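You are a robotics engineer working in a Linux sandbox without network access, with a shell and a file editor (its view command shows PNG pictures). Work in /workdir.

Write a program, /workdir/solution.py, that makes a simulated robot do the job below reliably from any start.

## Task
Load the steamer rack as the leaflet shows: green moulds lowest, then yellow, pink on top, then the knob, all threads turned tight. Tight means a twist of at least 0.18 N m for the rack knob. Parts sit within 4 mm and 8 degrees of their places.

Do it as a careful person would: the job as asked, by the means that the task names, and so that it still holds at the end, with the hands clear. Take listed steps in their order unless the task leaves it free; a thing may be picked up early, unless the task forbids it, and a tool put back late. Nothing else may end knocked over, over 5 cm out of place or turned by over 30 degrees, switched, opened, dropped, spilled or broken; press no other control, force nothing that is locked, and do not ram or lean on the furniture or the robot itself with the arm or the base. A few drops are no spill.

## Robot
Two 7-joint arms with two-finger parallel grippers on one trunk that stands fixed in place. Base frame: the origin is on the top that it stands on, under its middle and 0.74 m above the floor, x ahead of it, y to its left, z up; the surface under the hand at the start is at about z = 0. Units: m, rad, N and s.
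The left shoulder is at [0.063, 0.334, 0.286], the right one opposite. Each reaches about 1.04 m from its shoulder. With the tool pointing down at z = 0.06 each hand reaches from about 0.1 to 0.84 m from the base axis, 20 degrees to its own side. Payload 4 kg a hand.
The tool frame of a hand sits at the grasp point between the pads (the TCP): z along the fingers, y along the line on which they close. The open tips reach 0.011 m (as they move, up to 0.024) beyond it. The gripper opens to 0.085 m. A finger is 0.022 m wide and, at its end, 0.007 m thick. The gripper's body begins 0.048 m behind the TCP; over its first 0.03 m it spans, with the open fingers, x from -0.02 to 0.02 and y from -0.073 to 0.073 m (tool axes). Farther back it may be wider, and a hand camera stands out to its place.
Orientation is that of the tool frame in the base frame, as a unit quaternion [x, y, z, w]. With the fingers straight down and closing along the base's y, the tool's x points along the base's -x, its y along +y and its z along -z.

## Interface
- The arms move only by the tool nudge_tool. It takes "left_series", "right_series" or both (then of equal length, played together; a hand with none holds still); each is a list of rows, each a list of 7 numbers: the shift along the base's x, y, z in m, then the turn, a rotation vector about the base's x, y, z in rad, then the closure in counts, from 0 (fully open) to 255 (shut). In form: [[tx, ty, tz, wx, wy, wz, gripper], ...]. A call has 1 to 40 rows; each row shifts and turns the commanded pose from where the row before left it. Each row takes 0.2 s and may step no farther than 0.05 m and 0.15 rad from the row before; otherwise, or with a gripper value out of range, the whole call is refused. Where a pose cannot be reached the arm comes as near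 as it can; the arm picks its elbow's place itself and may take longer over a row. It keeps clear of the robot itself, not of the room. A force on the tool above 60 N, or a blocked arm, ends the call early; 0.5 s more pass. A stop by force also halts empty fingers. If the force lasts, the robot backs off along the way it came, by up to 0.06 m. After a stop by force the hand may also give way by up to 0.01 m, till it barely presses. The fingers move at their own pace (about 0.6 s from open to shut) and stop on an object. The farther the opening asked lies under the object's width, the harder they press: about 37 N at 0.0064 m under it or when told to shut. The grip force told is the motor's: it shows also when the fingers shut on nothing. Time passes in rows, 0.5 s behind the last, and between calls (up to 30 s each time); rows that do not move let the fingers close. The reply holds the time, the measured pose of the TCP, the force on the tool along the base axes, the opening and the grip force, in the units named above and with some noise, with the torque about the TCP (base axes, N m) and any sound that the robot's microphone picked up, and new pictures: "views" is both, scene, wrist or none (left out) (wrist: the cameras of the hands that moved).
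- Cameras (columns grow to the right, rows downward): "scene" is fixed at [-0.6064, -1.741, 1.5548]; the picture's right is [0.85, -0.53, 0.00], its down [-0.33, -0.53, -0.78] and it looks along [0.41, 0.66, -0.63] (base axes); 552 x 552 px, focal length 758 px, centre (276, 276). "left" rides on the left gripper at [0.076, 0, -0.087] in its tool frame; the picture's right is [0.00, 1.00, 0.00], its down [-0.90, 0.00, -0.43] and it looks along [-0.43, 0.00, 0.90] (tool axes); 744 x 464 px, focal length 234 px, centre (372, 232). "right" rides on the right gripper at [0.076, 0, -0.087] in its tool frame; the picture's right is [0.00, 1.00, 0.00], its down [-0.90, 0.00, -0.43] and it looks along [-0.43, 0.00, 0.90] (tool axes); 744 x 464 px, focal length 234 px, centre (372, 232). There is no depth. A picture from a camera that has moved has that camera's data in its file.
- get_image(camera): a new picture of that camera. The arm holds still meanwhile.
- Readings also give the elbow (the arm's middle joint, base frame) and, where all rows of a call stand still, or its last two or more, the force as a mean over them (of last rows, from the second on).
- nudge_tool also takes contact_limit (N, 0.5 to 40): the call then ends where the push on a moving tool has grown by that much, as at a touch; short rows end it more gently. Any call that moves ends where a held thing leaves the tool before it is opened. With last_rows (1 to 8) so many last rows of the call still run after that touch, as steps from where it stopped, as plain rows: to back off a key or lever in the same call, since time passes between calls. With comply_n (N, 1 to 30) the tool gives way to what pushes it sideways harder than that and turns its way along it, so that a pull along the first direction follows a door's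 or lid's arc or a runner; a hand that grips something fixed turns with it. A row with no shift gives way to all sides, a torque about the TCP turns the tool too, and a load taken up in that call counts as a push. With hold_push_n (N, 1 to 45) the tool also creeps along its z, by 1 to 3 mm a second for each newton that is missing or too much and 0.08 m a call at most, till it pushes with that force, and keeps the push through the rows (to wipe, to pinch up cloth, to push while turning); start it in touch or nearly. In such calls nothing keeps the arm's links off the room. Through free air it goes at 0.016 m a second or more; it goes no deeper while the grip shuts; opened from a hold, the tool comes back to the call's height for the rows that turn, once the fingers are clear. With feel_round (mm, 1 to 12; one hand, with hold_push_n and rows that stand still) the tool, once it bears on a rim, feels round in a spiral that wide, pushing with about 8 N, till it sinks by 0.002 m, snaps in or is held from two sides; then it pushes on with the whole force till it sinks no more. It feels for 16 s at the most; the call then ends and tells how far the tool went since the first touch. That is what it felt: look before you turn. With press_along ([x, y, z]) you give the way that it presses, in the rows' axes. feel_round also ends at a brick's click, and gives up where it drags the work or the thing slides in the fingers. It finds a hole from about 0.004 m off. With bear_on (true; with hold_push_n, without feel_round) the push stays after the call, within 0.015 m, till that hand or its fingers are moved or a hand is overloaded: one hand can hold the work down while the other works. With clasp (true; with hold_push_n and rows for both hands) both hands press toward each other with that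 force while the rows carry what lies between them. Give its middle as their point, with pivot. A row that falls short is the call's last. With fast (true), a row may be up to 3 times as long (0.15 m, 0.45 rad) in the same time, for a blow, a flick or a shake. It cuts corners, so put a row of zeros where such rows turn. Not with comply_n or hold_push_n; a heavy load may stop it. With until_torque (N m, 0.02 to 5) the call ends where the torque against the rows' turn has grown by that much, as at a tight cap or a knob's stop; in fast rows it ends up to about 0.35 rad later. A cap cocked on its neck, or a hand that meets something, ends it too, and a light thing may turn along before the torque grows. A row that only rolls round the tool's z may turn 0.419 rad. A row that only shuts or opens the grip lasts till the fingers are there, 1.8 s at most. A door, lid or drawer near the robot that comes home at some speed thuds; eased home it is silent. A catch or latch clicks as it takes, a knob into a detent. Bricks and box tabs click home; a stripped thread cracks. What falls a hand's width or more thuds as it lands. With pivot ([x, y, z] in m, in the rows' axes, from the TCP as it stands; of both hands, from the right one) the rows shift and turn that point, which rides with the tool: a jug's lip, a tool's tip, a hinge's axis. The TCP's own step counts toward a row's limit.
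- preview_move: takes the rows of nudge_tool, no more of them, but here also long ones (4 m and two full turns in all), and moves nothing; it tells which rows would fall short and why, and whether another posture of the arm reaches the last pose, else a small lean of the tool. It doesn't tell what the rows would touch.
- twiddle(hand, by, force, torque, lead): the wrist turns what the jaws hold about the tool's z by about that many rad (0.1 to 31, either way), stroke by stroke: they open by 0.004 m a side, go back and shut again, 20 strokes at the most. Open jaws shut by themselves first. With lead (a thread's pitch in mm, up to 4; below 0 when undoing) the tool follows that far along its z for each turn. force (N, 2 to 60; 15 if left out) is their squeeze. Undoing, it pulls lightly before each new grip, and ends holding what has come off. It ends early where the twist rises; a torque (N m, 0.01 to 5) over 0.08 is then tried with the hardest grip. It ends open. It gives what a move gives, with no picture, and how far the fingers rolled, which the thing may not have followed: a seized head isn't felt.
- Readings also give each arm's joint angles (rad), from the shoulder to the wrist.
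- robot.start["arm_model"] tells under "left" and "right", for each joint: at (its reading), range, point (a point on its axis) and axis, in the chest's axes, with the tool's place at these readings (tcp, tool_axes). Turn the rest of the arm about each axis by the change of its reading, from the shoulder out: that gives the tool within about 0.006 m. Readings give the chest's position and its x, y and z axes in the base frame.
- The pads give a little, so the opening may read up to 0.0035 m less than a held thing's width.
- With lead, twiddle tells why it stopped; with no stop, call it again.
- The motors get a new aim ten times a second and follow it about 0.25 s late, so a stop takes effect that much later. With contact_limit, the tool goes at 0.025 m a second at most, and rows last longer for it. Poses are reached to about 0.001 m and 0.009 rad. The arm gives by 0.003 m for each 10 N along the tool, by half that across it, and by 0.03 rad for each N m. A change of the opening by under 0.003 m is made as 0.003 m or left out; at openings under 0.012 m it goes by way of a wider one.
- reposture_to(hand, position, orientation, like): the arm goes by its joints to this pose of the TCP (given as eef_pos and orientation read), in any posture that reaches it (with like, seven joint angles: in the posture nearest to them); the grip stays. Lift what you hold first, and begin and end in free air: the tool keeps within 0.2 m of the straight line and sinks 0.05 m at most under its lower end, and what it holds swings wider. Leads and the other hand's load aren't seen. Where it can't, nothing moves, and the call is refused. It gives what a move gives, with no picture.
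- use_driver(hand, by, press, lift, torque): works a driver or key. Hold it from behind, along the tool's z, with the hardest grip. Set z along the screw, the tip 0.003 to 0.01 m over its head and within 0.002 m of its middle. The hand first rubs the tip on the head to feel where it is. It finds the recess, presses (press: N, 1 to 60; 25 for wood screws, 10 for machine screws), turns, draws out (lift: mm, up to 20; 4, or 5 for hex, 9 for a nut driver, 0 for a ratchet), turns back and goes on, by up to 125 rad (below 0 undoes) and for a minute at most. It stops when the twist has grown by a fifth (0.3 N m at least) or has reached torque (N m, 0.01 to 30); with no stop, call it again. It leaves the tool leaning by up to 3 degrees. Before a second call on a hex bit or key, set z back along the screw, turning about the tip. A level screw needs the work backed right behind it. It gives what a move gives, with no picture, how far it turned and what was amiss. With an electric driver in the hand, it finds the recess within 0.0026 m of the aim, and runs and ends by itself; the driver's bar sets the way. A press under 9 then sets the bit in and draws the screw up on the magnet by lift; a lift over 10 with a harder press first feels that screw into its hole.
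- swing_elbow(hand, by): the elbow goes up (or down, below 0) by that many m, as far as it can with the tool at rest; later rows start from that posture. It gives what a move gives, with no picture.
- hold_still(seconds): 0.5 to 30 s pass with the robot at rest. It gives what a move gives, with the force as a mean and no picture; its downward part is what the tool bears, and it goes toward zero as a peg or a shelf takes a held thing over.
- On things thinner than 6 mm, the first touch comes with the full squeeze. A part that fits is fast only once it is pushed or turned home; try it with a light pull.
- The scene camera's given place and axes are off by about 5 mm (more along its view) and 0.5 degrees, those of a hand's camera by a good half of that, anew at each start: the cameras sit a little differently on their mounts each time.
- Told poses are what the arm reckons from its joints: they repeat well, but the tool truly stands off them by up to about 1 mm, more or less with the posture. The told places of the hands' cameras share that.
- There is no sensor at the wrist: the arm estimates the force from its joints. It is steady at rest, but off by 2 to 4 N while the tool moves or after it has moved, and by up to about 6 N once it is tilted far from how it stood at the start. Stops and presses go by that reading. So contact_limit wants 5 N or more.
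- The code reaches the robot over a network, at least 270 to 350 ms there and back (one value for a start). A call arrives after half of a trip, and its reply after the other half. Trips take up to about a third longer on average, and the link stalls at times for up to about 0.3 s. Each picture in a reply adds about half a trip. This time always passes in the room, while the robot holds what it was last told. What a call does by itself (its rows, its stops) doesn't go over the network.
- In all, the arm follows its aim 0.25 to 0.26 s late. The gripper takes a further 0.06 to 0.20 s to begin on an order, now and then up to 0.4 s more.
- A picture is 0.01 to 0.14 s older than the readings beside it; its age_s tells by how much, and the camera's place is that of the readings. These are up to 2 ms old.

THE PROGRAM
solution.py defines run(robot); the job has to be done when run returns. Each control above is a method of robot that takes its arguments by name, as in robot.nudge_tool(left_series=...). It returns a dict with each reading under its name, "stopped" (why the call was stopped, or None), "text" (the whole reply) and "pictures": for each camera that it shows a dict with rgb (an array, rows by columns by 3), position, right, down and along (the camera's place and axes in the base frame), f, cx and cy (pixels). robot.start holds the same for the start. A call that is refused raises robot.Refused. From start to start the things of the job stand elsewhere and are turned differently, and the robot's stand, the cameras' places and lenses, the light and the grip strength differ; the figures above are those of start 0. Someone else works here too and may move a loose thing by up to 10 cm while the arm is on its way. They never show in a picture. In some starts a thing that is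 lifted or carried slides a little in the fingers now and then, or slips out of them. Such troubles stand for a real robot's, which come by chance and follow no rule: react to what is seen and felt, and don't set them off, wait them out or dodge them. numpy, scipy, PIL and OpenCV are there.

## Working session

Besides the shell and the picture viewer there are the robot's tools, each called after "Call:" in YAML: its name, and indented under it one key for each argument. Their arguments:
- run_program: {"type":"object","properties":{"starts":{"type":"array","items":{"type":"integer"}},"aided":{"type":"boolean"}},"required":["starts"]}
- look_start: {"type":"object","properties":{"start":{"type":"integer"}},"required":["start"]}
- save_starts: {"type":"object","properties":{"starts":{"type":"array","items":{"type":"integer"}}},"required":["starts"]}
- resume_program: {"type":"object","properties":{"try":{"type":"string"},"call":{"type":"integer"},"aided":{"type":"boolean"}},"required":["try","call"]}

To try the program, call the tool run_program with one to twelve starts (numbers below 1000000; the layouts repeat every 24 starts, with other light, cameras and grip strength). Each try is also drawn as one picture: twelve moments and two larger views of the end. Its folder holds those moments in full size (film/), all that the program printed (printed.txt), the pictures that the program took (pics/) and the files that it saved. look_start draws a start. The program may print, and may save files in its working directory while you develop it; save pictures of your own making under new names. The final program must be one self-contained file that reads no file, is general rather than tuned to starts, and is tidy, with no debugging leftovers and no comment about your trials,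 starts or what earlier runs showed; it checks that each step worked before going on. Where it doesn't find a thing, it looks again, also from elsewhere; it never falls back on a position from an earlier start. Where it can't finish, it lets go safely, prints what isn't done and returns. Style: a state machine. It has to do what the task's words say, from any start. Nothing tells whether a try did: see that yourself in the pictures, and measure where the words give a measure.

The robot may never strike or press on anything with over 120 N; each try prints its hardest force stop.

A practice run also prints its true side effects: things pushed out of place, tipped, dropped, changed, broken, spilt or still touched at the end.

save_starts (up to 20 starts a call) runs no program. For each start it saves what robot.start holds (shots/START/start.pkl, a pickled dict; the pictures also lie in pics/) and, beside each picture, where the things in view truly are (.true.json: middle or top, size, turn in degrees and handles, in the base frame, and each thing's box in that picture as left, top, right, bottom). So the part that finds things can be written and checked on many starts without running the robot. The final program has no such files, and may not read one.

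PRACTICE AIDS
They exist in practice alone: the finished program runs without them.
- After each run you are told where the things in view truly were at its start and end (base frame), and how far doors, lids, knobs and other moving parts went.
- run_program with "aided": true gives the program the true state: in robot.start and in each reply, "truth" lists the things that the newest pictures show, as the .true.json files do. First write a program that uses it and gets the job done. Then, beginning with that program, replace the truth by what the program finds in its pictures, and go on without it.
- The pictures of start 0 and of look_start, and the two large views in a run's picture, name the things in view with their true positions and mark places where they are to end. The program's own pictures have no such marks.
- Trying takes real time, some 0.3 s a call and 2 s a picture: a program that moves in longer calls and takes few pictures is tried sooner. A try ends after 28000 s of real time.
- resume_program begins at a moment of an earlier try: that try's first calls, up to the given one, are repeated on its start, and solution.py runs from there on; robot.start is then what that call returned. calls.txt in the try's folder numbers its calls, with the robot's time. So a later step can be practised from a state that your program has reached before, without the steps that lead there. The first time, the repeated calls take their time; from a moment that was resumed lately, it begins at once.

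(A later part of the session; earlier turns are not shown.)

```bash
cd /workdir; cat src/d_vision.py src/e_fit.py src/e_tipped.py
```

```text
# ------------------------------------------------------------------------------------ pictures

class Shot:
    """A hand camera's picture, and which of its pixels the robot itself does not hide."""

    def __init__(self, arm, picture):
        self.arm = arm
        self.origin = np.array(picture["position"])
        self.frame = Rotation.from_matrix(np.column_stack([picture[k] for k in ("right", "down", "along")])).as_matrix()
        self.focal, self.centre = picture["f"], np.array([picture["cx"], picture["cy"]]) - 0.5
        self.rgb = cv2.GaussianBlur(np.asarray(picture["rgb"], np.float32), (0, 0), 0.7)
        self.clear = np.ones(self.rgb.shape[:2], np.uint8)
        self.hide(carried(finger_balls(arm.opening), arm.position, arm.axes))
        self.hide([(x, y, z, radius) for x, y, radius, bottom, top in (arm.column, arm.other.column, *Room.MAST)
                   for z in np.arange(bottom, min(top, self.origin[2]), radius / 2)])
        self.rgb *= 170 / np.percentile(self.rgb[self.clear > 0].max(-1), 70)

    def camera(self, mount=None):
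        mount = self.arm.mount if mount is None else mount
        return self.origin + self.frame @ mount[:3], self.frame @ Rotation.from_rotvec(mount[3:]).as_matrix()

    @property
    def eye(self):
        return self.camera()[0]

    def project(self, points, mount=None):
        eye, frame = self.camera(mount)
        rays = (points - eye) @ frame
        return self.centre + self.focal * rays[..., :2] / np.maximum(rays[..., 2:], 1e-3)

    def hide(self, balls):
        around = heading(np.arange(12) * TAU / 12)
        for ball in np.asarray(balls):
            ray = ball[:3] - self.eye
            if ray @ self.frame[:, 2] > 1.5 * ball[3]:
                across = np.linalg.svd(ray[None])[2][1:]
                rim = self.project(ball[:3] + 1.1 * ball[3] * around @ across)
                cv2.fillConvexPoly(self.clear, np.int32(np.clip(np.round(rim), -5000, 5000)), 0)

    def outline(self, xy, z, radius):
        """The pixels round a level circle."""
        rim = np.column_stack([xy + radius * heading(np.arange(36) * TAU / 36), np.full(36, z)])
        return np.int32(np.clip(np.round(self.project(rim)), -5000, 5000))

    def hide_part(self, part):
        """Leaves out what a part covers; one can still look through a plate's holes."""
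        cover, radius = np.zeros_like(self.clear), RADIUS[part.kind]
        if part.kind == "plate":
            cv2.fillConvexPoly(cover, self.outline(part.xy, part.base + SHEET, radius), 1)
            for hole in holes(part):
                cv2.fillConvexPoly(cover, self.outline(hole, part.base + SHEET, HOLE_RADIUS), 0)
        else:
            ends = np.vstack([self.outline(part.xy, z, radius) for z in (part.base, part.top)])
            cv2.fillConvexPoly(cover, cv2.convexHull(ends), 1)
        self.clear[cv2.dilate(cover, np.ones((3, 3), np.uint8)) > 0] = 0

    def read(self, pixels):
        """Colours at a 2-D array of pixel places, and whether they are in sight."""
        pixels = np.float32(np.clip(pixels, -5000, 5000))
        return (cv2.remap(self.rgb, pixels, None, cv2.INTER_LINEAR, borderMode=cv2.BORDER_REPLICATE),
                cv2.remap(self.clear, pixels, None, cv2.INTER_NEAREST) > 0)

    def colours(self, xy, z, radii):
        """The colours on level circles, by radius and by 36 bearings; NaN where hidden."""
        points = xy + np.multiply.outer(radii, heading(np.arange(36) * TAU / 36))
        rgb, seen = self.read(self.project(np.dstack([points, np.full(points.shape[:2], z)])))
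        return np.where(seen[..., None], rgb, np.nan)


# -------------------------------------------------------------------------------- finding parts

ROUND_EDGES = {"plate": (0.007, (0.075,)), "foot": (0.0075, (0.069,)), "mould": (0.037, (0.025,)),
               "knob": (0.04, (0.0175,)), "spacer": (0.027, (0.011, 0.0056))}    # height and radii
WIDEST_VIEW = 1.15                                   # tangent of the angle from straight down


def slopes(image):
    return np.stack([cv2.Sobel(image, cv2.CV_32F, *order) / 8 for order in ((1, 0), (0, 1))], -1)


def square(half):
    return np.dstack(np.meshgrid(*[np.arange(-half, half + 1)] * 2))


class EdgeMap:
    """A picture's edges as they lie on a level plane, in a square round a place."""

    def __init__(self, shot, middle, z, reach):
        self.pixel = (shot.eye[2] - z) / shot.focal
        self.grid = middle + self.pixel * square(round(reach / self.pixel))
        self.rgb, seen = shot.read(shot.project(np.dstack([self.grid, np.full(self.grid.shape[:2], z)])))
        self.seen = np.float32(cv2.erode(np.uint8(seen), np.ones((3, 3), np.uint8)))
        dx, dy = np.moveaxis(slopes(self.rgb), -1, 0)
        xx, yy, xy = (np.einsum("ijk,ijk->ij", a, b) for a, b in ((dx, dx), (dy, dy), (dx, dy)))
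        self.straight, self.slanting = np.array([xx - yy, 2 * xy]) * self.seen / (xx + yy + 40)

    def match(self, weight, across):
        """For each place, how much shows there of an outline, given by its weight and the way across it."""
        weight = weight / weight.sum()
        score = (cv2.filter2D(self.straight, -1, weight * np.cos(2 * bearing(across)))
                 + cv2.filter2D(self.slanting, -1, weight * np.sin(2 * bearing(across))))
        return score / np.maximum(cv2.filter2D(self.seen, -1, weight, borderType=cv2.BORDER_CONSTANT), 0.75)


def roundness(shot, z, radii):
    """A map of how much of these level circles shows as an edge, for each place of their middle."""
    edges = EdgeMap(shot, shot.eye[:2], z, WIDEST_VIEW * (shot.eye[2] - z))
    offsets = square(int(max(radii) / edges.pixel) + 5)
    rings = [np.exp(-0.5 * ((length(offsets) - radius / edges.pixel) / 0.9) ** 2) for radius in radii]
    return edges.grid, edges.match(sum(ring / ring.sum() for ring in rings), offsets)


def colour_name(rgb, share=0.7):
    """The name of the colour that this share of the samples has, if there is one."""
    rgb = rgb[np.isfinite(rgb).all(-1)]
    if len(rgb) < 30:
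        return ""
    hue, saturation, _ = cv2.cvtColor(np.float32(rgb[None]), cv2.COLOR_RGB2HSV)[0].T
    even = (saturation > 0.1) & (np.abs(saturation - np.median(saturation)) < 0.08)
    for name, middle, spread in (("green", 110, 40), ("yellow", 47, 22), ("pink", 330, 54)):
        if np.mean(even & (np.abs(wrap(hue - middle, 360)) < spread)) > share:
            return name
    return ""


def hole_pattern(shot, xy, z):
    """How plainly three dark holes show round this place, and the bearing of one of them."""
    grey = shot.colours(xy, z, (0.036, 0.046, 0.056)).mean(-1)
    if np.isfinite(grey).mean() < 0.5:
        return 0.0, 0.0
    wave = np.nanmean((np.nanmean(grey) - grey) * np.exp(3j * np.arange(36) * TAU / 36))
    return abs(wave) / np.nanmean(grey), np.angle(wave) / 3


def identify(shot, kind, xy):
    """The part, if what lies inside a round edge at this place looks like one of its kind."""
    z = ROUND_EDGES[kind][0]
    if kind == "mould":
        colour = colour_name(shot.colours(xy, z, (0.005, 0.011, 0.017)))
        return Part(kind, xy, TRAY_FLOOR, colour=colour) if colour else None
    if kind == "knob":
        fits = colour_name(shot.colours(xy, z, (0.004, 0.009, 0.014))) == "pink"
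        return Part(kind, xy, TRAY_FLOOR / 2) if fits else None
    if kind == "spacer":
        bore, top = shot.colours(xy, z, (0.002, 0.0083)).mean(-1)
        return Part(kind, xy, TRAY_FLOOR / 2) if np.mean(top > 1.1 * bore.mean()) > 0.8 else None
    strength, yaw = hole_pattern(shot, xy, z)
    if kind == "plate":
        return Part(kind, xy, TRAY_FLOOR, yaw) if strength > 0.2 else None
    return Part(kind, xy) if strength < 0.15 else None


def detect(shot, least):
    """The parts on the table that a picture seems to show, each with its score, best first."""
    found = []
    for kind, (z, radii) in ROUND_EDGES.items():         # a part covers those of the kinds after it
        grid, score = roundness(shot, z, radii)
        peaks = (score > least) & (score >= cv2.dilate(score, np.ones((15, 15), np.uint8)))
        for value, xy in sorted(zip(score[peaks], grid[peaks]), key=lambda peak: -peak[0]):
            covered = any(length(xy - part.xy) < RADIUS[part.kind] + RADIUS[kind] / 2
                          and known > min(value - 0.15, 0.55) for known, part in found)
            part = None if covered else identify(shot, kind, xy)
            if part:
                found.append((value, part))
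    return sorted(found, key=lambda entry: -entry[0])


# ------------------------------------------------------------------------------ measuring parts

def circle(radius, z, count, brighter=0, at=(0.0, 0.0), far_only=False):
    """Rows for the points of a level circle: place, outward direction, brighter side, far_only.

    `brighter` is 1 for outside, -1 for inside and 0 if unknown.  A circle that is `far_only`
    shows as an edge only where it faces away from the camera."""
    outward = heading(np.arange(count) * TAU / count)
    return np.column_stack([at + radius * outward, np.tile(z, count), outward,
                            np.tile((0, brighter, far_only), (count, 1))])


RIMS = {"plate": circle(RADIUS["plate"], SHEET, 120, -1), "foot": circle(0.069, 0.0075, 120)}


def plate_circles(filled=()):
    """Rows for a plate's rim, vents and holes; in place of a hole that is filled, the mould's rim shows."""
    rows = [RIMS["plate"][::2]]
    for number, angle in enumerate(np.arange(3) * TAU / 3):
        hole = HOLE_OFFSET * heading(angle)
        rows.append(circle(0.025, MOULD_SEAT, 24, 0, hole) if number in filled else circle(HOLE_RADIUS, SHEET, 24, 1, hole))
        rows += [circle(VENT_RADIUS, SHEET, 6, 1, out * heading(angle + TAU / 6 + by)) for out, by in VENTS]
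    return np.vstack(rows)


CIRCLES = {"plate": plate_circles(), "foot": RIMS["foot"], "mould": circle(0.025, 0.034, 60),
           "knob": np.vstack([circle(0.0161, 0.04, 60), circle(0.018, 0.038, 48, far_only=True)]),
           "spacer": np.vstack([circle(0.011, 0.0255, 36), circle(0.0056, 0.025, 24)])}
DOWN_THE_BORE = np.vstack([circle(0.011, 0.0255, 24), circle(BORE_RADIUS, 0, 48, -1)])
KNOB_FACE = circle(0.0161, 0.04, 60, -1)             # it is lighter than the fluted edge round it


def placed(rows, state):
    """The points of these rows and their outward directions, for a state (x, y, base, yaw)."""
    spin = turn(2, state[3]).T
    return rows[:, :3] @ spin + state[:3], rows[:, 3:6] @ spin


def find_edges(shot, rows, state, window):
    """Looks across each point of a part's circles for the strongest edge within `window` pixels.

    Gives the rows that have one, its pixel, the way across it, and how many rows were in sight."""
    points, outward = placed(rows, state)
    pixels = shot.project(points)
    along = shot.project(points + 1e-4 * np.cross(UP, outward)) - pixels
    across = along[:, ::-1] * (-1, 1) / (length(along)[:, None] + 1e-12)
    steps = np.arange(-window - 1, window + 1.01, 0.5)
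    rgb, seen = shot.read(pixels[:, None] + steps[:, None] * across[:, None])
    slope = rgb[:, 2:] - rgb[:, :-2]
    strength = np.where(rows[:, 6:7] == 0, length(slope) / math.sqrt(3), rows[:, 6:7] * slope.mean(-1))
    best = (strength[:, 1:-1] * (1 - 0.5 * (steps[2:-2] / window) ** 2)).argmax(1) + 1
    before, peak, after = (strength[np.arange(len(rows)), best + k] for k in (-1, 0, 1))
    offset = steps[best + 1] + 0.25 * (before - after) / np.minimum(before - 2 * peak + after, -1e-6)
    rays = points - shot.eye
    in_sight = (seen.all(1) & (length(rays[:, :2]) < -WIDEST_VIEW * rays[:, 2])
                & ((rows[:, 7] == 0) | ((rays * outward).sum(1) > 0)))
    good = in_sight & (peak > 4) & (peak >= np.maximum(before, after))
    return rows[good], (pixels + offset[:, None] * across)[good], across[good], in_sight.sum()


def fit(shots, parts, windows=(5, 3, 2), height=False, mount=False, circles=CIRCLES):
    """Moves the parts to where their circles match the edges in the pictures.

    With `height` their heights are fitted too, and with `mount` the camera's place on the hand.
    Gives for each part the share of its points in sight that lie on an edge."""
    arm = shots[0].arm
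    free = np.array([1, 1, height, 1])
    for window in windows:
        states = np.array([(*part.xy, part.base, part.yaw) for part in parts])
        edges = [(shot, k, *find_edges(shot, circles[part.kind], states[k], window))
                 for shot in shots for k, part in enumerate(parts)]
        edges = [entry for entry in edges if entry[-1] > 10]

        def misses(change):
            moved = states + change[6:].reshape(-1, 4) * free
            camera = arm.mount + change[:6] if mount else None
            return [((shot.project(placed(rows, moved[k])[0], camera) - pixels) * across).sum(1)
                    for shot, k, rows, pixels, across, _ in edges]

        stiffness = np.r_[np.full(6, 30), np.ravel([(10, 10, 100, 1 if part.kind == "plate" else 1e5) for part in parts])]
        change = least_squares(lambda x: np.concatenate(misses(x) + [x * stiffness]), np.zeros(len(stiffness)),
                               loss="soft_l1", f_scale=window / 8, x_scale=1e-3, max_nfev=8).x
        left_over = misses(change)
        for part, state in zip(parts, states + change[6:].reshape(-1, 4) * free):
            part.xy, part.base, part.yaw = state[:2], state[2], state[3]
        if mount:
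            arm.mount = arm.mount + change[:6]
    matched, in_sight = np.zeros((2, len(parts)))
    for (_, k, *_, count), miss in zip(edges, left_over):
        matched[k] += np.sum(np.abs(miss) < 1.2)
        in_sight[k] += count
    return matched / np.maximum(in_sight, 24)


def best_fit(shot, part, rows, spread, windows, height=False):
    """A fit from several first guesses, for circles that have others close beside them."""
    guesses = [replace(part, xy=xy) for xy in (part.xy, *(part.xy + spread * heading(np.arange(6) * TAU / 6)))]
    matches = [fit([shot], [guess], windows, height, circles={part.kind: rows})[0] for guess in guesses]
    best = guesses[np.argmax(matches)]
    part.xy, part.base = best.xy, best.base
    return max(matches)


def contrast(shot, rows, state):
    """How unlike it is outside a part's circles and inside, and how well the brighter side fits; up to 2."""
    points, outward = placed(rows, state)
    rgb, seen = shot.read(shot.project(points[:, None] + np.array([[-0.002], [0.002]]) * outward[:, None]))
    step, seen = rgb[:, 1] - rgb[:, 0], seen.all(1)
    brighter = np.where(rows[:, 6] == 0, length(step) / 2, rows[:, 6] * step.mean(1))
    return np.sum((np.tanh(length(step) / 50) + np.tanh(brighter / 30))[seen]) / max(seen.sum(), 20)


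def measure(shot, part, height=False, filled=(), spin=TAU / 6):
    """Moves a part to where it is seen, close to its known place, and gives how well it matches there.

    A plate may have some of its holes filled, and may have turned by as much as `spin`."""
    if part.kind != "plate":
        return fit([shot], [part], (9, 5, 3, 2), height)[0]
    rows = plate_circles(filled)
    fit([shot], [part], (7, 5, 3, 2), height, circles=RIMS)
    part.yaw += max(np.arange(-spin, spin, 0.025),
                    key=lambda by: contrast(shot, rows, (*part.xy, part.base, part.yaw + by)) - 0.02 * abs(by))
    return fit([shot], [part], (3, 2), height, circles={"plate": rows})[0]


def measure_below(shot, part):
    """The same for a part below the camera, and its height too; of a knob it is the top face that counts."""
    if part.kind != "knob":
        return measure(shot, part, height=True)
    fit([shot], [part], (9, 5))
    return best_fit(shot, part, KNOB_FACE, 0.0012, (3, 2, 2), height=True)


def measure_held(shot, part):
    """The same for a part in the fingers; of a spacer it is the bore's lower end that counts."""
    if part.kind == "spacer":
        return best_fit(shot, part, DOWN_THE_BORE, 0.0025, (4, 3, 2))
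    return measure(shot, part, height=part.kind != "mould")


def confirmed(shot, part):
    """Whether a part that seems to be on the table also shows the finer edges of its kind."""
    return fit([shot], [part])[0] >= 0.5 or (part.kind == "knob" and measure_below(shot, replace(part)) > 0.65)


def sight_disc(shot, disc, filled, astray):
    """The foot, or a plate with these holes filled, as it is seen at its known height; or None.

    Unless it may have gone astray, it is sought only close to its known place."""
    rim, seen = RIMS[disc.kind][0], replace(disc)
    if astray:
        grid, score = roundness(shot, disc.base + rim[2], rim[:1])
        score[length(grid - disc.xy) > STRAYING] = 0
        seen.xy = grid[np.unravel_index(score.argmax(), score.shape)]
    match = measure(shot, seen, filled=filled, spin=math.pi if astray else TAU / 6)
    return seen if match > 0.38 and (disc.kind == "plate" or identify(shot, "foot", seen.xy)) else None


def sight_rod(shot, xy):
    """The middle of the rod's tip near a place: an even disc, dark or bright, in a ring of another shade."""
    steps = np.arange(-0.003, 0.003, 0.0001)
    places = np.dstack(np.meshgrid(xy[0] + steps, xy[1] + steps, ROD_TOP)).reshape(-1, 1, 3)
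    around = np.column_stack([heading(np.arange(24) * TAU / 24), np.zeros(24)])
    core, disc, ring = (shot.read(shot.project(places + radius * around))[0] for radius in (0.0015, 0.0028, 0.0044))
    score = (np.tanh(length(ring - disc) / 25) - np.tanh(length(disc - core) / 25)).mean(1)
    return places[(score - (length(places[:, 0, :2] - xy) / 0.008) ** 2).argmax(), 0, :2]


# ------------------------------------------------------------------------ parts that have fallen

PROFILE = {"mould": ((0.0157, -0.0265), (0.0178, -0.0245), (0.0225, -0.0075), (0.0256, -0.0075), (0.0256, 0.0075)),
           "knob": ((0.0117, -0.032), (0.0117, -0.013), (0.019, -0.0085), (0.019, 0.006), (0.016, 0.008)),
           "spacer": ((0.011, -0.013), (0.011, 0.013))}      # radius and height of its circles, from where it is widest
ON_ITS_SIDE = {"mould": np.radians([90, 62]), "knob": np.radians([90, 70]), "spacer": np.radians([90])}
TILE = 0.05                                          # within a square this wide a part keeps its outline


def attitudes(part):
    """The part in all the ways in which it can come to rest at its place."""
    standing = [(0.0, 0.0)] + [(math.pi, 0.0)] * (part.kind != "spacer")
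    return [replace(part, tip=tip, yaw=yaw) for tip, yaw in (*standing, *product(ON_ITS_SIDE[part.kind], AZIMUTHS))]


def drawing(part, eye, z, pixel):
    """The part as it shows from the eye on a level plane, with the end that faces the eye in a second shade."""
    frame, around = turn(2, part.yaw) @ turn(1, part.tip), heading(np.arange(24) * TAU / 24)
    rings = np.array([np.c_[radius * around, np.full(24, height)] for radius, height in PROFILE[part.kind]]) @ frame.T
    rays = rings + (*part.xy, part.base - rings[..., 2].min()) - eye
    points = (eye[:2] + rays[..., :2] * (z - eye[2]) / rays[..., 2:] - part.xy) / pixel
    half = int(np.abs(points).max()) + 4
    canvas, points = np.zeros((8 * half + 4,) * 2, np.uint8), np.int32(4 * (points + half + 0.5))
    for ends in zip(points, points[1:]):
        cv2.fillConvexPoly(canvas, cv2.convexHull(np.vstack(ends)), 200)
    for end, outward in ((0, -frame[:, 2]), (-1, frame[:, 2])):
        if rays[end, 0] @ outward < -0.3 * length(rays[end, 0]):
            cv2.fillConvexPoly(canvas, points[end], 100)
    return cv2.GaussianBlur(cv2.resize(np.float32(canvas) / 200, (2 * half + 1,) * 2, interpolation=cv2.INTER_AREA), (0, 0), 0.6)


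def attitude_matches(shot, part):
    """How well a part matches in each attitude within half a tile of its place, and the part as it would lie there."""
    z = RADIUS[part.kind]
    edges, scores, guesses = EdgeMap(shot, part.xy, z, TILE / 2 + 2 * z + 0.01), [], attitudes(part)
    close = np.abs(edges.grid - part.xy).max(-1) <= TILE / 2 + edges.pixel
    if not edges.seen[close].any():
        return np.zeros(len(guesses)), guesses
    for guess in guesses:
        shape = drawing(guess, shot.eye, z, edges.pixel)
        score = edges.match(length(slopes(shape)), slopes(shape)) * close
        spot = np.unravel_index(score.argmax(), score.shape)
        rgb = cv2.getRectSubPix(edges.rgb, shape.shape, (float(spot[1]), float(spot[0])))
        inside, outside = rgb[shape > 0.45], rgb[(shape > 0) & (shape < 0.1)]
        shade_fits = (np.median(inside) > 1.15 * np.median(outside) if part.kind == "spacer"
                      else colour_name(inside, share=0.5) == (part.colour or "pink"))
        scores.append(score[spot] + 0.05 * (not guess.tip) - 0.15 * (not shade_fits))
        guess.xy = edges.grid[spot]
    return np.array(scores), guesses


def sight_fallen(shot, part):
    """The match of a part that may lie anyhow, and the part as it lies.

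    Seen along its axis, a lying part looks like a standing one, so earlier views have a say too."""
    scores, guesses = attitude_matches(shot, part)
    earlier = (attitude_matches(view, part)[0] for view in part.views[-3:])
    best = np.argmax(scores + sum(others for others in earlier if others.max() > 0.6))
    return scores[best], replace(guesses[best], views=[*part.views, shot])


def find_fallen(shot, name):
    """The part of this name, however it lies, if it is seen anywhere below the camera; or None."""
    *colour, kind = name.split()
    places = TILE * square(6).reshape(-1, 2)
    places = shot.eye[:2] + places[length(places) < 0.85 * shot.eye[2]]
    score, part = max((sight_fallen(shot, Part(kind, xy, TRAY_FLOOR / 2, colour="".join(colour))) for xy in places),
                      key=lambda entry: entry[0])
    return part if score > 0.6 else None
```

```bash
cd /workdir; cat src/f_plan.py; sed -n 1,150p src/g_job.py
```

```text
# ---------------------------------------------------------------------------- planning a transfer

WIDTH = {"mould": 0.052, "plate": 0.0235, "spacer": 0.022, "knob": 0.037}        # where it is gripped
GRIP_DEPTH = {"mould": 0.011, "plate": 0.0145, "spacer": 0.011, "knob": 0.015}    # finger tips below its top
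PLAY = 0.016                                         # the fingers open by this much more than the width
ANY_TILT = np.radians([10, 20, 30, 40, 50])
THREADING_TILT = np.radians([38])                    # the camera then looks down the bore, at the rod
RACK_TILTS = {"mould": ANY_TILT, "plate": THREADING_TILT, "spacer": THREADING_TILT, "knob": np.zeros(1)}
TIPPING_TILTS = np.radians([-30, -20, -10, 0]), np.radians([60])       # to turn a part over: at the pick, at the place
HAND_MARGIN = 0.003
STROKE = 2.2                                         # how far the hand rolls at a time to turn the knob
LIFT = 0.07                                          # a carried part then clears all loose ones
OVER_ROD = ROD_TOP + 0.025


def posts_of(parts):
    """Upright cylinders (x, y, radius, bottom, top) that cover these parts."""
    posts = []
    for part in parts:
        if part.kind == "foot":
            posts.append((*part.xy, ROD_RADIUS, 0, ROD_TOP))
        elif part.kind == "plate":
            posts += [(*part.xy, HUB_RADIUS, 0, part.top), (*part.xy, RADIUS["plate"], -1, part.base - 0.005)]
        else:
            posts.append((*part.xy, RADIUS[part.kind] + 0.008 * part.lying, 0, part.top))
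    return posts


def holes(plate):
    return plate.xy + HOLE_OFFSET * heading(plate.yaw + np.arange(3) * TAU / 3)


def seated_mould(plate, xy, colour):
    return Part("mould", xy, plate.base + MOULD_SEAT - HEIGHT["mould"], colour=colour)


def grip_pose(part, azimuth, tilt):
    """The pose in which the pads bear on this part where it is widest."""
    azimuth, tilt = np.broadcast_arrays(azimuth, tilt)
    reach, depth, sine, cosine = finger_reach(WIDTH[part.kind]), GRIP_DEPTH[part.kind], np.sin(tilt), np.cos(tilt)
    widest = np.interp(part.tip, (0, math.pi / 2, math.pi), (HEIGHT[part.kind], RADIUS[part.kind], depth))
    back = reach * sine - np.minimum(2 / 3 * depth * sine / cosine, PAD_HALF_WIDTH * cosine)
    z = part.base + max(widest - depth, TRAY_FLOOR) + reach * cosine + PAD_HALF_WIDTH * np.abs(sine)
    return np.concatenate([part.xy + back[..., None] * heading(azimuth), np.stack([z, azimuth, tilt], -1)], -1)


def grips(part, azimuths, tilts):
    return grip_pose(part, *np.meshgrid(azimuths, tilts)).reshape(-1, 5)


def sighting_pose(xy, pose):
    """This pose, moved sideways till the camera is straight above a place."""
    return np.r_[xy - (tool_axes(pose) @ CAMERA)[:2], pose[2:]]


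def look_pose(part, grip):
    """Where the hand stops to look at a part before it takes it in this grip."""
    return raised(grip, 0.08) if part.tip else sighting_pose(part.xy, raised(grip, 0.05))


def way_out(goal, place):
    """The pose above a place in which the finger tips are clear again."""
    return raised(place, max((OVER_ROD if goal.racked else 0) - goal.top + GRIP_DEPTH[goal.kind], 0.06))


def covering_balls(part):
    if part.kind == "plate":
        balls = np.column_stack([0.066 * heading(np.arange(16) * TAU / 16), np.tile((0.01, 0.014), (16, 1))])
    else:
        balls = np.array([(0, 0, (part.top - part.base) / 2, math.hypot(RADIUS[part.kind], HEIGHT[part.kind] / 2))])
    return balls + (*part.xy, part.base, 0)


def load_balls(part, grip):
    """Balls in the tool frame that cover the part when it is held in this grip."""
    balls = covering_balls(part)
    balls[:, :3] = (balls[:, :3] - grip[:3]) @ tool_axes(grip)
    return balls


@dataclass
class Transfer:
    """How one arm takes a part to its goal.  The poses are those of the hand."""
    arm: Arm
    part: Part
    goal: Part
    pick: np.ndarray
    carry: np.ndarray                                # from above the pick to above the place
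    place: np.ndarray

    @property
    def threaded(self):
        """Whether the part goes over the rod."""
        return self.goal.racked and self.goal.kind != "mould"

    @property
    def screwed(self):
        return self.goal.racked and self.goal.kind == "knob"

    def taking(self):
        """The leg from the look at the part till it is lifted."""
        look = look_pose(self.part, self.pick)
        return resample([look, raised(self.pick, look[2] - self.pick[2]), self.pick, self.carry[0]], 0.035, 0.15)

    def placing(self):
        """The leg from above the place till the hand is clear again."""
        hover, place = self.carry[-1], self.place
        corners = [hover, place]
        if self.screwed:
            corners = [hover, sighting_pose(self.goal.xy, hover), hover, place, turned(place, -STROKE), place]
        return resample(corners + [way_out(self.goal, place)], 0.035, 0.2)

    def legs(self):
        return [self.taking(), *legs_of(self.carry), self.placing()]


def carry_paths(arm, part, goal, pick, place, posts):
    """Paths with room for hand and part from above the pick to above the place, the lowest first."""
    low = OVER_ROD if goal.racked and goal.kind != "mould" else max(LIFT, goal.top + 0.027)
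    load = [load_balls(part, pick)]
    for top, ramp in ((low, 4 / 9), (max(low, OVER_ROD), 1 / 3), (max(low, OVER_ROD), 0)):
        for course in COURSES:
            path = arm.path(raised(pick, LIFT - part.base), raised(place, top - goal.base),
                            top + pick[2] - part.base, ramp, course)
            if (arm.hand_gap(resample(path, 0.012, 0.1), WIDTH[part.kind], posts, load).min() >= 2 * HAND_MARGIN
                    and arm.standing_ease(resample(path, 0.04, 0.2), posts).min() >= 0):
                yield path


def grip_ease(arm, part, poses, posts):
    """How freely hand and arm can come down to each of these grips of a part."""
    descent = poses + np.linspace(0, 0.09, 7)[:, None, None] * (0, 0, 1, 0, 0)
    gap = np.minimum(arm.hand_gap(descent, WIDTH[part.kind] + PLAY, posts).min(0),
                     arm.hand_gap(poses, WIDTH[part.kind], posts))
    ease = (gap - HAND_MARGIN) / 0.008 + 2 * arm.boldness
    roomy = ease >= 0
    if roomy.any():
        ease[roomy] = np.minimum(ease[roomy], arm.standing_ease(poses[roomy], posts))
    return ease


def mishaps(arm, poses):
    """How often a grip much like each of these has not worked."""
    return sum((length(poses[:, :3] - grip[:3]) < 0.02) & (np.abs(wrap(poses[:, 3] - grip[3])) < 0.5) for grip in arm.shunned)


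def grip_pairs(arm, part, goal, posts):
    """Pairs of a pick and a place that each have room, with a first guess at their cost."""
    tipping = part.tip != goal.tip
    period = TAU / 3 if part.kind == "plate" else TAU if part.lying and not tipping else 0      # 0: it may be spun at will
    tilts = TIPPING_TILTS if tipping else [RACK_TILTS[part.kind] if goal.racked else ANY_TILT] * 2
    ends = [math.pi] if tipping and part.kind != "spacer" else [0, math.pi]     # the wrist is to go towards its top
    azimuths = part.yaw + np.array(ends) if part.lying else AZIMUTHS
    picks = grips(part, azimuths, tilts[0])
    places = grips(goal, azimuths + goal.yaw - part.yaw if period else AZIMUTHS, tilts[1])
    pick_ease, place_ease = grip_ease(arm, part, picks, posts), grip_ease(arm, goal, places, posts)
    looks = np.array([look_pose(part, pick) for pick in picks])
    pick_ease = np.minimum(pick_ease, arm.standing_ease(looks, posts))
    pick_ease[arm.hand_gap(looks, WIDTH[part.kind] + PLAY, posts) < ARM_MARGIN] = -1
    pick_cost, place_cost = strain(pick_ease) + mishaps(arm, picks), strain(place_ease) + mishaps(arm, places)
    swing = arm.bearing_change(part.xy, goal.xy)
    pairs = []
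    for i in np.flatnonzero(pick_ease >= 0):
        wound = wrap(arm.q[6] + arm.winding(picks[i, 3] - arm.pose[3] - arm.bearing_change(arm.pose, part.xy)))
        for j in np.flatnonzero((place_ease >= 0) & (tipping | (places[:, 4] == picks[i, 4]))):
            twist = wrap(places[j, 3] - picks[i, 3] - swing)
            if period and abs(wrap(part.yaw + swing + twist - goal.yaw, period)) > 0.01:
                continue
            askew = abs(abs(part.tip - goal.tip) - places[j, 4] + picks[i, 4])
            for extra in (twist, twist - math.copysign(TAU, twist)):
                roll = wound + arm.winding(extra)
                rolls = [wound, roll] + [roll + arm.winding(-STROKE)] * (goal.kind == "knob" and goal.racked)
                cost = 0.05 * abs(extra) + 0.3 * picks[i, 4] + askew + pick_cost[i] + place_cost[j]
                guess = cost + 0.05 * abs(wound - arm.q[6]) + 0.4 * max(np.abs(rolls).max() - 2.3, 0)
                place = np.r_[places[j, :3], picks[i, 3] + swing + extra, places[j, 4]]
                pairs.append((guess, cost, (i, (goal, j)), goal, picks[i], place))
    return pairs


def transfer_aims(arm, part, goals, posts, patience):
    """Aims from which this arm can take the part to one of the goals, the likeliest first.

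    Grips that have been tried become less likely; `patience` is the number of tries."""
    pairs, tried = [pair for goal in goals for pair in grip_pairs(arm, part, goal, posts)], Counter()
    for _ in range(min(patience, len(pairs))):
        index = min(range(len(pairs)), key=lambda k: pairs[k][0] + 0.06 * sum(tried[end] for end in pairs[k][2]))
        _, cost, ends, goal, pick, place = pairs.pop(index)
        tried.update(ends)
        for carry in islice(carry_paths(arm, part, goal, pick, place, posts), 2):
            transfer = Transfer(arm, part, goal, pick, carry, place)
            aim = arm.aim_at(look_pose(part, pick), transfer.legs(), cost, posts, transfer)
            if aim:
                yield aim
                break


def handiest_yaw(arm, foot, posts):
    """The turn of the plates in which this arm gets at all holes best; as drawn, if that will do."""
    def merit(yaw):
        plate = Part("plate", foot.xy, COLLAR_TOP, yaw)
        moulds = [seated_mould(plate, xy, "") for xy in holes(plate)]
        return min(AMPLE, *(grip_ease(arm, mould, grips(mould, AZIMUTHS, ANY_TILT), posts).max()
                            for mould in moulds)) - 0.3 * abs(yaw)
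    return max(np.radians([0, 20, -20, 40, -40, 60]), key=merit)


# -------------------------------------------------------------------------------------- the job

STEPS = (["plate"] + ["green mould"] * 3 + ["spacer", "plate"] + ["yellow mould"] * 3
         + ["spacer", "plate"] + ["pink mould"] * 3 + ["knob"])
SURVEY_VIEWS = (("right", (0.33, -0.04, 0.36), 0), ("right", (0.3, -0.16, 0.36), -90), ("right", (0.3, -0.45, 0.36), 180),
                ("left", (0.38, 0.22, 0.33), 0), ("left", (0.32, -0.05, 0.36), 90), ("left", (0.33, 0.25, 0.36), 180))
MORE_VIEWS = (("right", (0.1, -0.6, 0.36), 90), ("right", (-0.12, -0.17, 0.36), -60), ("right", (-0.18, -0.4, 0.36), 0),
              ("left", (0.2, 0.2, 0.36), -90), ("left", (0.45, 0.3, 0.33), -90), ("right", (0.42, -0.2, 0.36), 90))
ANYWHERE = [(0.3, 0, 1.0, 0, ROD_TOP + 0.005)]      # a post for a rod that has not been seen yet
TOUCH = 8                                            # N; ends a move that meets something
SQUEEZE = {"mould": 0.004, "plate": 0.012, "spacer": 0.012, "knob": 0.012}     # opening asked under the width
PITCH, THREAD_TURNS = 0.0015, 6
PUSH = 14                                            # N, on the knob while it is tightened
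TIGHT = 0.45                                         # N m; the 0.18 asked for, with room for the reading's error
MOST_SETBACKS = 8                                    # for any one step
MOST_RELAYS = 5                                      # moves of a part from one place on the table to another


def best_sighted(sightings, wanted):
    """The wanted parts, as far as they were sighted, each where it was seen most and best."""
    groups = []
    for score, part in sorted(sightings, key=lambda entry: -entry[0]):
        group = next((g for g in groups if g[1].name == part.name and length(g[1].xy - part.xy) < 0.02), None)
        if group:
            group[0] += score - 0.4
        else:
            groups.append([score - 0.4, part])
    parts = []
    for weight, part in sorted(groups, key=lambda group: -group[0]):
        if (weight > 0.22 and sum(other.name == part.name for other in parts) < wanted.count(part.name)
                and not any(overlap(part, other) for other in parts)):
            parts.append(part)
    return parts


def view_over(arm, part):
    return arm.side, (*part.xy, 0.3), math.degrees(arm.pose[3])


def overlap(part, other):
    return length(part.xy - other.xy) < 0.8 * (RADIUS[part.kind] + RADIUS[other.kind])


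def same(part, other):
    return part.name == other.name and length(part.xy - other.xy) < 0.01


def is_hub(part, plate):
    """Whether what looks like a spacer is a plate's hub."""
    return (part.kind, plate.kind) == ("spacer", "plate") and length(part.xy - plate.xy) < 0.02


class Job:
    """The state machine: each state does its work and gives the next state, or None at the end."""

    def __init__(self, robot):
        self.robot, self.room, readings = robot, Room(), dict(robot.start)
        self.arms = {side: Arm(robot, side, readings, self.room) for side in ("left", "right")}
        self.arms["left"].other, self.arms["right"].other = self.arms["right"], self.arms["left"]
        self.foot = None
        self.loose, self.rack = [], []               # parts on the table, and those on the rack
        self.vacant = []                             # parts as they stood before they were taken
        self.fallen = {}                             # for the names of parts that may lie anyhow, a view of that place
        self.rack_in_doubt = False
        self.way = self.transfer = None
        self.hold = None                             # the held part's underside, in the tool frame
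        self.realignments = 0
        self.turns = None                            # of the knob, while it is being screwed on
        self.views_taken, self.setbacks, self.relays = Counter(), Counter(), Counter()

    def run(self):
        state = self.survey
        while state:
            try:
                state = state()
            except Exception as trouble:             # whatever went wrong, the hands are still to end clear
                print(f"{state.__name__}: {trouble}")
                self.setbacks[len(self.rack)] += 1
                if state == self.give_up:
                    return
                state = self.recover if self.setbacks[len(self.rack)] <= MOST_SETBACKS else self.give_up

    # -- what is known of the table

    def posts(self, without=None):
        if self.foot is None:
            return ANYWHERE
        return posts_of([part for part in (self.foot, *self.rack, *self.loose) if part is not without])

    def missing(self):
        return list(Counter(STEPS[len(self.rack):]) - Counter(part.name for part in self.loose))

    @property
    def top_plate(self):
        return next((part for part in self.rack[::-1] if part.kind == "plate"), None)

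    def make_way(self, arm):
        """Parks an arm; if it cannot get there, the other has to work round it."""
        try:
            arm.park(self.posts())
        except Trouble as trouble:
            print(f"parking: {trouble}")

    def look_from(self, side, eye, azimuth):
        """A picture from about there, or else from as far as the arm has come."""
        arm = self.arms[side]
        self.views_taken[side, eye, azimuth] += 1
        self.make_way(arm.other)
        try:
            arm.stand_over(np.array(eye), math.radians(azimuth), self.posts())
        except Trouble as trouble:
            print(f"looking round: {trouble}")
        return arm.shot()

    def notice(self, shot):
        """Takes note of parts that a picture shows in a new place; tells whether there are any."""
        for part in self.rack:
            shot.hide(covering_balls(part))
        known = self.loose + ([] if self.rack else [self.foot])
        found = detect(shot, 0.5)
        unseen = [part for part in known if not part.tip and not any(same(part, seen) for _, seen in found)]
        for part, (_, seen) in product(self.loose, found):
            if same(part, seen) and not part.tip and length(seen.xy - shot.eye[:2]) < 0.02:     # seen best from straight above
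                part.xy = seen.xy
        changed = False
        for score, seen in found:
            taken = any(overlap(part, seen) and (part not in unseen or same(part, seen) or is_hub(seen, part)) for part in known)
            if score < 0.6 or taken or not confirmed(shot, seen):
                continue
            former = [part for part in unseen if part.name == seen.name and length(part.xy - seen.xy) < STRAYING]
            seen.views = [shot]
            if seen.name in self.missing():
                self.loose.append(seen)
            elif former:
                part = min(former, key=lambda part: length(part.xy - shot.eye[:2]))
                part.xy, part.yaw, part.views = seen.xy, seen.yaw, seen.views
                unseen.remove(part)
            else:
                continue
            changed = True
        return changed

    def notice_fallen(self, shot):
        """Takes note of missing parts that a picture shows in any attitude, among those that are known."""
        for part in self.loose:
            shot.hide_part(part)
        for name in self.missing():
            part = name != "plate" and find_fallen(shot, name)
            if part and not any(overlap(part, other) for other in self.loose):
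                self.loose.append(part)
```

```bash
cd /workdir; sed -n 150,560p src/g_job.py
```

```text
                self.loose.append(part)
                self.fallen[name] = view_over(shot.arm, part)

    def sight_loose(self, shot, part):
        """A part on the table as a close look shows it; None if it is not there."""
        if part.name in self.fallen and part.kind != "plate":
            score, seen = sight_fallen(shot, part)
            if seen.tip or part.tip:
                return seen if score > 0.5 else None
        seen = replace(part)
        if measure_below(shot, seen) < 0.4 or not same(part, seen):
            return None
        fit([shot] + [view for view in part.views if view.arm is shot.arm], [seen], (3, 2), height=True)
        seen.base = np.clip(seen.base, 0, TRAY_FLOOR)
        fit([shot], [seen], (3, 2))
        return seen

    def sight_rack(self, shot, astray=False):
        """Measures the uppermost plate, which turns freely, or the bare foot; tells whether it was seen."""
        disc, stack = self.top_plate or self.foot, [self.foot, *self.rack]
        tier = stack.index(disc)
        filled = [length(holes(disc) - part.xy).argmin() for part in stack[tier:] if part.kind == "mould"]
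        seen = sight_disc(shot, disc, filled, astray)
        self.rack_in_doubt = seen is None
        if seen:
            spin = turn(2, seen.yaw - disc.yaw)[:2, :2]
            for part in stack[tier + 1:]:
                part.xy = seen.xy + spin @ (part.xy - disc.xy)
            if length(seen.xy - self.foot.xy) > 0.003:
                for part in stack[:tier]:
                    part.xy = part.xy + seen.xy - disc.xy
            disc.xy, disc.yaw = seen.xy, seen.yaw
        return not self.rack_in_doubt

    # -- states: finding the parts

    def survey(self):
        """Looks over the whole table, and finds from that how the cameras truly sit on the hands."""
        first = Shot(self.arms["left"], self.robot.start["pictures"]["left"])
        self.room.fit_round([part for _, part in detect(first, 0.5) if part.kind == "plate"])
        sightings, overview = [], []
        for count, view in enumerate(SURVEY_VIEWS + MORE_VIEWS, 1):
            overview.append(self.look_from(*view))
            sightings += detect(overview[-1], 0.5)
            parts = best_sighted(sightings, STEPS + ["foot"])
            self.room.fit_round(parts)
            if count >= len(SURVEY_VIEWS) and len(parts) > len(STEPS):
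                break
        if not {"foot", "plate", "mould"} <= {part.kind for part in parts}:
            raise Trouble("the rack's foot and the trays were not all found")
        for side in ("right", "left"):
            views = [shot for shot in overview if shot.arm.side == side]
            marks = [part for part in parts if part.kind in ("plate", "foot") or (part.kind, side) == ("mould", "right")]
            fit(views, marks, (8, 5, 3, 2), mount=True)
            for part in parts:
                part.views = part.views + views
                if part.kind in ("spacer", "knob"):
                    fit(views, [part], (6, 3, 2))
        self.foot = next(part for part in parts if part.kind == "foot")
        self.loose = [part for part in parts if part is not self.foot]
        return self.search

    def search(self):
        """Looks again, view by view, till the rack and all that it still needs have been seen."""
        near = self.transfer.arm.position[:2] if self.transfer else self.foot.xy
        views = sorted(SURVEY_VIEWS + MORE_VIEWS, key=lambda view: 0.15 * self.views_taken[view] + length(view[1][:2] - near))
        if self.rack_in_doubt:
            views.insert(0, (self.transfer.arm.side, (*self.foot.xy, 0.36), 0))
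        if self.transfer:
            views[:0] = [None] + [self.fallen[name] for name in self.missing() if name in self.fallen]
        while self.rack_in_doubt or self.missing():
            if not views:
                print("not found:", ", ".join(self.missing()) or "the rack")
                return self.give_up
            view = views.pop(0)
            shot = self.look_from(*view) if view else self.transfer.arm.shot()      # first from where the hand is
            if self.rack_in_doubt:
                self.sight_rack(shot, astray=True)
            self.notice(shot)
            if self.fallen:
                self.notice_fallen(shot)
        return self.choose

    # -- states: planning

    def goals(self):
        """The places on the rack that the next part may go to."""
        name, xy, plate = STEPS[len(self.rack)], self.foot.xy, self.top_plate
        if name == "plate" and plate:
            return [Part(name, xy, plate.base + TIER, plate.yaw)]
        if name == "plate":
            return [Part(name, xy, COLLAR_TOP, handiest_yaw(self.arms["right"], self.foot, self.posts()))]
        if name in ("spacer", "knob"):
            return [Part(name, xy, plate.top)]
        return [seated_mould(plate, hole, name.split()[0]) for hole in holes(plate)
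                if not any(part.name == name and length(part.xy - hole) < 0.02 for part in self.rack)]

    def direct(self, arms, parts, goals, patience, boldness=0.0):
        """A way to a transfer to one of the goals, for the first of these arms and parts that has one."""
        for arm, part in product(arms, parts):
            arm.boldness = boldness
            way = arm.way_to(islice(transfer_aims(arm, part, goals, self.posts(part), patience), 8), self.posts(), 2 * patience)
            if way:
                return way
        return None

    def stops(self, part):
        """The part as it would stand in places left by others, or close by on the bare table."""
        vacated = [replace(part, xy=spot.xy, base=spot.base, views=[]) for spot in self.vacant
                   if RADIUS[spot.kind] >= RADIUS[part.kind]]
        around = np.vstack([part.xy + far * heading(np.arange(12) * TAU / 12) for far in (0.08, 0.13)])
        close_by = [replace(part, xy=xy, base=0.0, views=[]) for xy in around if self.room.is_bare(xy, RADIUS[part.kind])]
        space = RADIUS[part.kind] + (0.03 if part.tip else 0.005)
        for stops, count in ((vacated, 4), (close_by, 8)) if self.relays[len(self.rack)] < MOST_RELAYS else ():
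            free = [stop for stop in stops if all(length(stop.xy - other.xy) > space + RADIUS[other.kind]
                                                  for other in (self.foot, *self.loose) if other is not part)]
            yield from sorted(free, key=lambda stop: length(stop.xy - (0.33, -0.2 if part.kind == "mould" else 0.1)))[:count]

    def relay(self, arms, parts, goals):
        """A way to a transfer to a stop, from which the part can then be taken to a goal."""
        for part in parts:
            for stop, yaw in product(self.stops(part), AZIMUTHS[::6] if part.lying else [part.yaw]):
                stop = replace(stop, yaw=yaw)
                onward = (aim for arm in arms for aim in transfer_aims(arm, stop, goals, self.posts(part), 15))
                way = any(onward) and self.direct(arms, [part], [stop], 25)
                if way:
                    return way
        return None

    def choose(self):
        """Picks the next part, the arm for it and its way."""
        if len(self.rack) == len(STEPS):
            return self.finish
        name = STEPS[len(self.rack)]
        arms = [self.arms[side] for side in (("right", "left") if "mould" in name else ("left", "right"))]
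        first = arms[0].kin.shoulder[:2] if "mould" in name else self.foot.xy
        named = sorted((part for part in self.loose if part.name == name), key=lambda part: length(part.xy - first))
        parts, goals = [part for part in named if not part.tip], self.goals()
        if not parts:                                # it has to be turned over first, by a quarter turn at a time
            parts = named[:1]
            goals = [replace(stop, tip=0.0 if stop.lying else math.pi / 2) for stop in self.stops(parts[0])]
        self.make_way(arms[1])
        self.way = self.direct(arms[:1], parts, goals, 20)
        if self.way is None:
            self.make_way(arms[0])
            self.way = (self.direct(arms[1:], parts, goals, 20) or self.relay(arms, parts, goals)
                        or self.direct(arms, parts, goals, 100) or self.direct(arms, parts, goals, 50, BOLD))
        if self.way is None:
            self.loose = [part for part in self.loose if part.name != name]
            raise Trouble(f"no way was found to bring a {name} to the rack")
        self.transfer = self.way.aim.purpose
        self.relays[len(self.rack)] += not self.transfer.goal.racked
        return self.approach

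    # -- states: one transfer

    def approach(self):
        """Brings the camera over the part and measures it."""
        move = self.transfer
        arm, part = move.arm, move.part
        arm.set_opening(WIDTH[part.kind] + PLAY)
        arm.go(self.way.legs, self.posts(), ahead=move.legs())
        shot = arm.shot()
        if self.notice(shot):
            return self.choose
        seen = self.sight_loose(shot, part)
        if seen is None:
            self.loose.remove(part)
            arm.shunned.append(move.pick)
            raise Trouble(f"the {part.name} is not where it was")
        spin = wrap(seen.yaw - part.yaw, math.pi if part.kind == "spacer" else TAU) * part.lying
        as_planned = abs(seen.tip - part.tip) < 0.5 and abs(spin) < 0.3 and same(part, seen)
        vars(part).update(vars(seen))
        if not as_planned:
            raise Trouble(f"the {part.name} lies otherwise than it seemed")
        move.pick = grip_pose(part, move.pick[3] + spin, move.pick[4])
        return self.grasp

    def grasp(self):
        move = self.transfer
        arm, part = move.arm, move.part
        self.loose.remove(part)
        arm.move(raised(move.pick, arm.pose[2] - move.pick[2]), raised(move.pick, 0.025))
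        if arm.glide(move.pick, contact_limit=TOUCH):
            arm.shunned.append(move.pick)
            raise Trouble(f"the fingers met something on their way down to the {part.name}")
        arm.grip(WIDTH[part.kind], SQUEEZE[part.kind])
        self.hold = (np.r_[part.xy, part.base] - arm.position) @ arm.axes
        self.vacant.append(part)
        self.check_grip()
        return self.carry

    def check_grip(self):
        arm, part = self.transfer.arm, self.transfer.part
        if not arm.holds(WIDTH[part.kind]):
            raise Trouble(f"the {part.name} is not in the fingers")

    def held(self):
        """The part in the fingers, as it stands now."""
        move = self.transfer
        place = move.arm.position + move.arm.axes @ self.hold
        return replace(move.part, xy=place[:2], base=place[2], yaw=move.part.yaw + wrap(move.arm.pose[3] - move.pick[3]))

    def pose_for(self, base):
        """The pose that brings the held part to this height over its goal."""
        move, held = self.transfer, self.held()
        return move.arm.pose + np.r_[move.goal.xy - held.xy, base - held.base, 0, 0]

    def carry(self):
        move = self.transfer
        move.arm.move(raised(move.pick, 0.01), step=0.006)
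        move.arm.move(move.carry[0])
        move.arm.go(legs_of(move.carry), self.posts(), ahead=[move.placing()])
        self.check_grip()
        self.realignments = 0
        return self.set_down if move.part.tip else self.align

    def set_down(self):
        """Lowers a part that had fallen over by feel; how it comes to rest remains to be seen."""
        move = self.transfer
        move.arm.move(raised(move.place, 0.015))
        move.arm.glide(raised(move.place, -0.02), contact_limit=TOUCH)
        self.let_go()
        return self.search

    def align(self):
        """Measures the part in the fingers, and its goal, with the same camera."""
        move = self.transfer
        arm, goal = move.arm, move.goal
        if move.screwed:
            arm.move(sighting_pose(goal.xy, arm.pose))
        shot, held, expected = arm.shot(), self.held(), goal.xy
        match = measure_held(shot, held)
        if match > 0.3 and (held.kind != "knob" or length(held.xy - self.held().xy) > 0.0015):
            self.hold = (np.r_[held.xy, held.base] - arm.position) @ arm.axes
        shot.hide_part(held)
        if goal.racked and not self.sight_rack(shot):
            arm.shunned.append(move.place)
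            raise Trouble("the rack is not where it was")
        if move.threaded:
            goal.xy = self.foot.xy = sight_rod(shot, self.foot.xy)
        elif goal.racked:
            goal.xy = min(holes(self.top_plate), key=lambda hole: length(hole - goal.xy))
        off = length(goal.xy - (expected if move.screwed else held.xy))
        arm.move(self.pose_for(self.held().base))
        self.realignments += 1
        return self.align if off > 0.003 and self.realignments < 3 else self.seat

    def seat(self):
        """Lowers the part by feel, over the rod or into its hole."""
        move = self.transfer
        arm, goal = move.arm, move.goal
        stopped = move.threaded and arm.glide(self.pose_for(ROD_TOP + 0.006), contact_limit=TOUCH)
        stopped = stopped or arm.glide(self.pose_for(goal.base - 0.001), contact_limit=TOUCH)
        self.check_grip()
        if self.held().base > (ROD_TOP - 0.002 if move.screwed else goal.base + 0.009):
            arm.shunned.append(move.place)
            self.rack_in_doubt = True
            raise Trouble(f"the {goal.name} did not go down to its place: {stopped}")
        move.place, self.turns = arm.pose, 0.0 if move.screwed else None
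        return self.screw if move.screwed else self.release

    def release(self):
        move = self.transfer
        move.arm.set_opening(WIDTH[move.part.kind] + PLAY)
        self.hold = self.turns = None
        (self.rack if move.goal.racked else self.loose).append(move.goal)
        move.arm.move(way_out(move.goal, move.arm.pose))
        return self.check if move.goal.racked and not move.screwed else self.choose

    def shows_in_place(self, shot, part):
        return self.sight_rack(shot) and (part.kind != "mould" or part.colour == colour_name(
            shot.colours(part.xy, part.top, (0.005, 0.011, 0.017)), share=0.5))

    def check(self):
        """Looks whether the part stays in its place on the rack; if in doubt, also from other sides."""
        arm, goal = self.transfer.arm, self.transfer.goal
        for by in (0, 1.0, -2.0):
            if by:
                arm.stand_over(np.r_[goal.xy, 0.35], arm.pose[3] + by, self.posts())
            if self.shows_in_place(arm.shot(), goal):
                return self.choose
        self.rack.remove(goal)
        raise Trouble(f"the {goal.name} is not seen in its place")

    # -- states: the knob

    def regrip(self, roll, stroke):
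        """Takes the knob afresh, with the hand at this roll from where it set it on, and room for a stroke."""
        arm, place = self.transfer.arm, self.transfer.place
        arm.set_opening(WIDTH["knob"] + PLAY)
        place = raised(place, -PITCH * min(self.turns, THREAD_TURNS))
        start, end = turned(place, wrap(arm.pose[3] - place[3])), turned(place, roll)
        arm.move(start)
        arm.go(legs_between([start, end]), self.posts(), ahead=legs_between([end, turned(end, stroke)]))
        arm.grip(WIDTH["knob"], SQUEEZE["knob"])
        self.check_grip()

    def twist(self, by, **options):
        """Rolls the hand with the knob; tells whether the twist has stopped it."""
        arm = self.transfer.arm
        start = arm.pose
        stopped = arm.glide(turned(start, by), **options)
        self.turns += wrap(start[3] - arm.pose[3]) / TAU
        return "torque" in (stopped or "")

    def screw(self):
        """Runs the knob down its thread, stroke by stroke, till it is nearly home."""
        while self.turns < THREAD_TURNS - 0.2:
            self.regrip(0, -STROKE)
            if self.twist(-min(STROKE, TAU * (THREAD_TURNS - 0.1 - self.turns)), until_torque=TIGHT + 0.1):
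                break
        return self.tighten

    def pressed_tight(self):
        """A slow stroke, pressing on the knob so that the rack's foot does not spin along."""
        arm = self.transfer.arm
        self.regrip(-0.5, -0.45)
        tight = self.twist(-0.45, swing=0.018, hold_push_n=PUSH, until_torque=TIGHT)
        arm.set_opening(WIDTH["knob"] + PLAY)
        if not tight:                                # the push has left the commanded pose lower
            arm.glide(raised(arm.pose, 0.0005 * PUSH))
            arm.aim = arm.position, arm.axes
        return tight

    def tighten(self):
        """The knob is tight once the twist has stopped two strokes running."""
        if self.turns > THREAD_TURNS + 2:
            print("The knob turns without getting tight.")
            return self.unscrew
        if not (self.pressed_tight() and self.pressed_tight()):
            return self.screw
        if self.turns < THREAD_TURNS - 2:
            print("The knob jams before it is down.")
            return self.unscrew
        return self.release

    def unscrew(self):
        """Takes a knob that has not run true off its thread again."""
        while self.turns > -1:
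            self.regrip(-STROKE, STROKE)
            self.twist(STROKE)
        self.turns = None
        raise Trouble("the knob has to be set on afresh")

    def finish(self):
        print("The rack is loaded and its knob is tight.")
        self.retire()

    def retire(self):
        for arm in self.arms.values():
            self.make_way(arm)

    # -- states: after a setback

    def recover(self):
        """Sets down what is still held where it came from, and gets the hand clear."""
        if self.turns is not None:
            return self.screw
        if self.holding():
            self.put_back()
        elif self.hold is not None and self.fell_home():
            return self.release
        self.let_go()
        return self.search if self.foot else self.survey

    def fell_home(self):
        """Whether a part that has left the fingers must have dropped straight into its place."""
        move, part = self.transfer, self.held()
        lined_up = length(part.xy - move.goal.xy) < 0.004
        return lined_up and move.goal.racked and (not move.threaded or part.base < ROD_TOP) and not move.screwed

    def holding(self):
        return self.hold is not None and self.transfer.arm.holds(WIDTH[self.transfer.part.kind])

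    def put_back(self):
        move = self.transfer
        arm, part = move.arm, move.part
        way = move.carry[length(move.carry[:, :2] - arm.pose[:2]).argmin()::-1].copy()
        way[:, 3] += arm.pose[3] - way[0, 3] - wrap(arm.pose[3] - way[0, 3])
        arm.go(legs_of([arm.pose, raised(arm.pose, max(way[0, 2] - arm.pose[2], 0)), *way]), self.posts())
        move.goal = part
        arm.move(self.pose_for(self.held().base))
        arm.glide(self.pose_for(part.base - 0.001), contact_limit=TOUCH)
        self.loose.append(part)

    def let_go(self):
        if self.transfer:
            arm, part = self.transfer.arm, self.transfer.part
            if self.hold is not None and part not in self.loose:
                self.fallen[part.name] = view_over(arm, self.held())
            arm.set_opening(WIDTH[part.kind] + PLAY)
            self.hold = None
            arm.rise(self.posts())

    def give_up(self):
        """Lowers what is held till it rests on something, lets go, and gets the hands clear."""
        print("Not done:", ", ".join(STEPS[len(self.rack):]))
        try:
            if self.holding() and self.turns is None:
                arm = self.transfer.arm
                arm.glide(raised(arm.pose, -self.held().base), contact_limit=TOUCH)
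            self.let_go()
        except Trouble as trouble:
            print(f"letting go: {trouble}")
        self.retire()


def run(robot):
    Job(robot).run()
```

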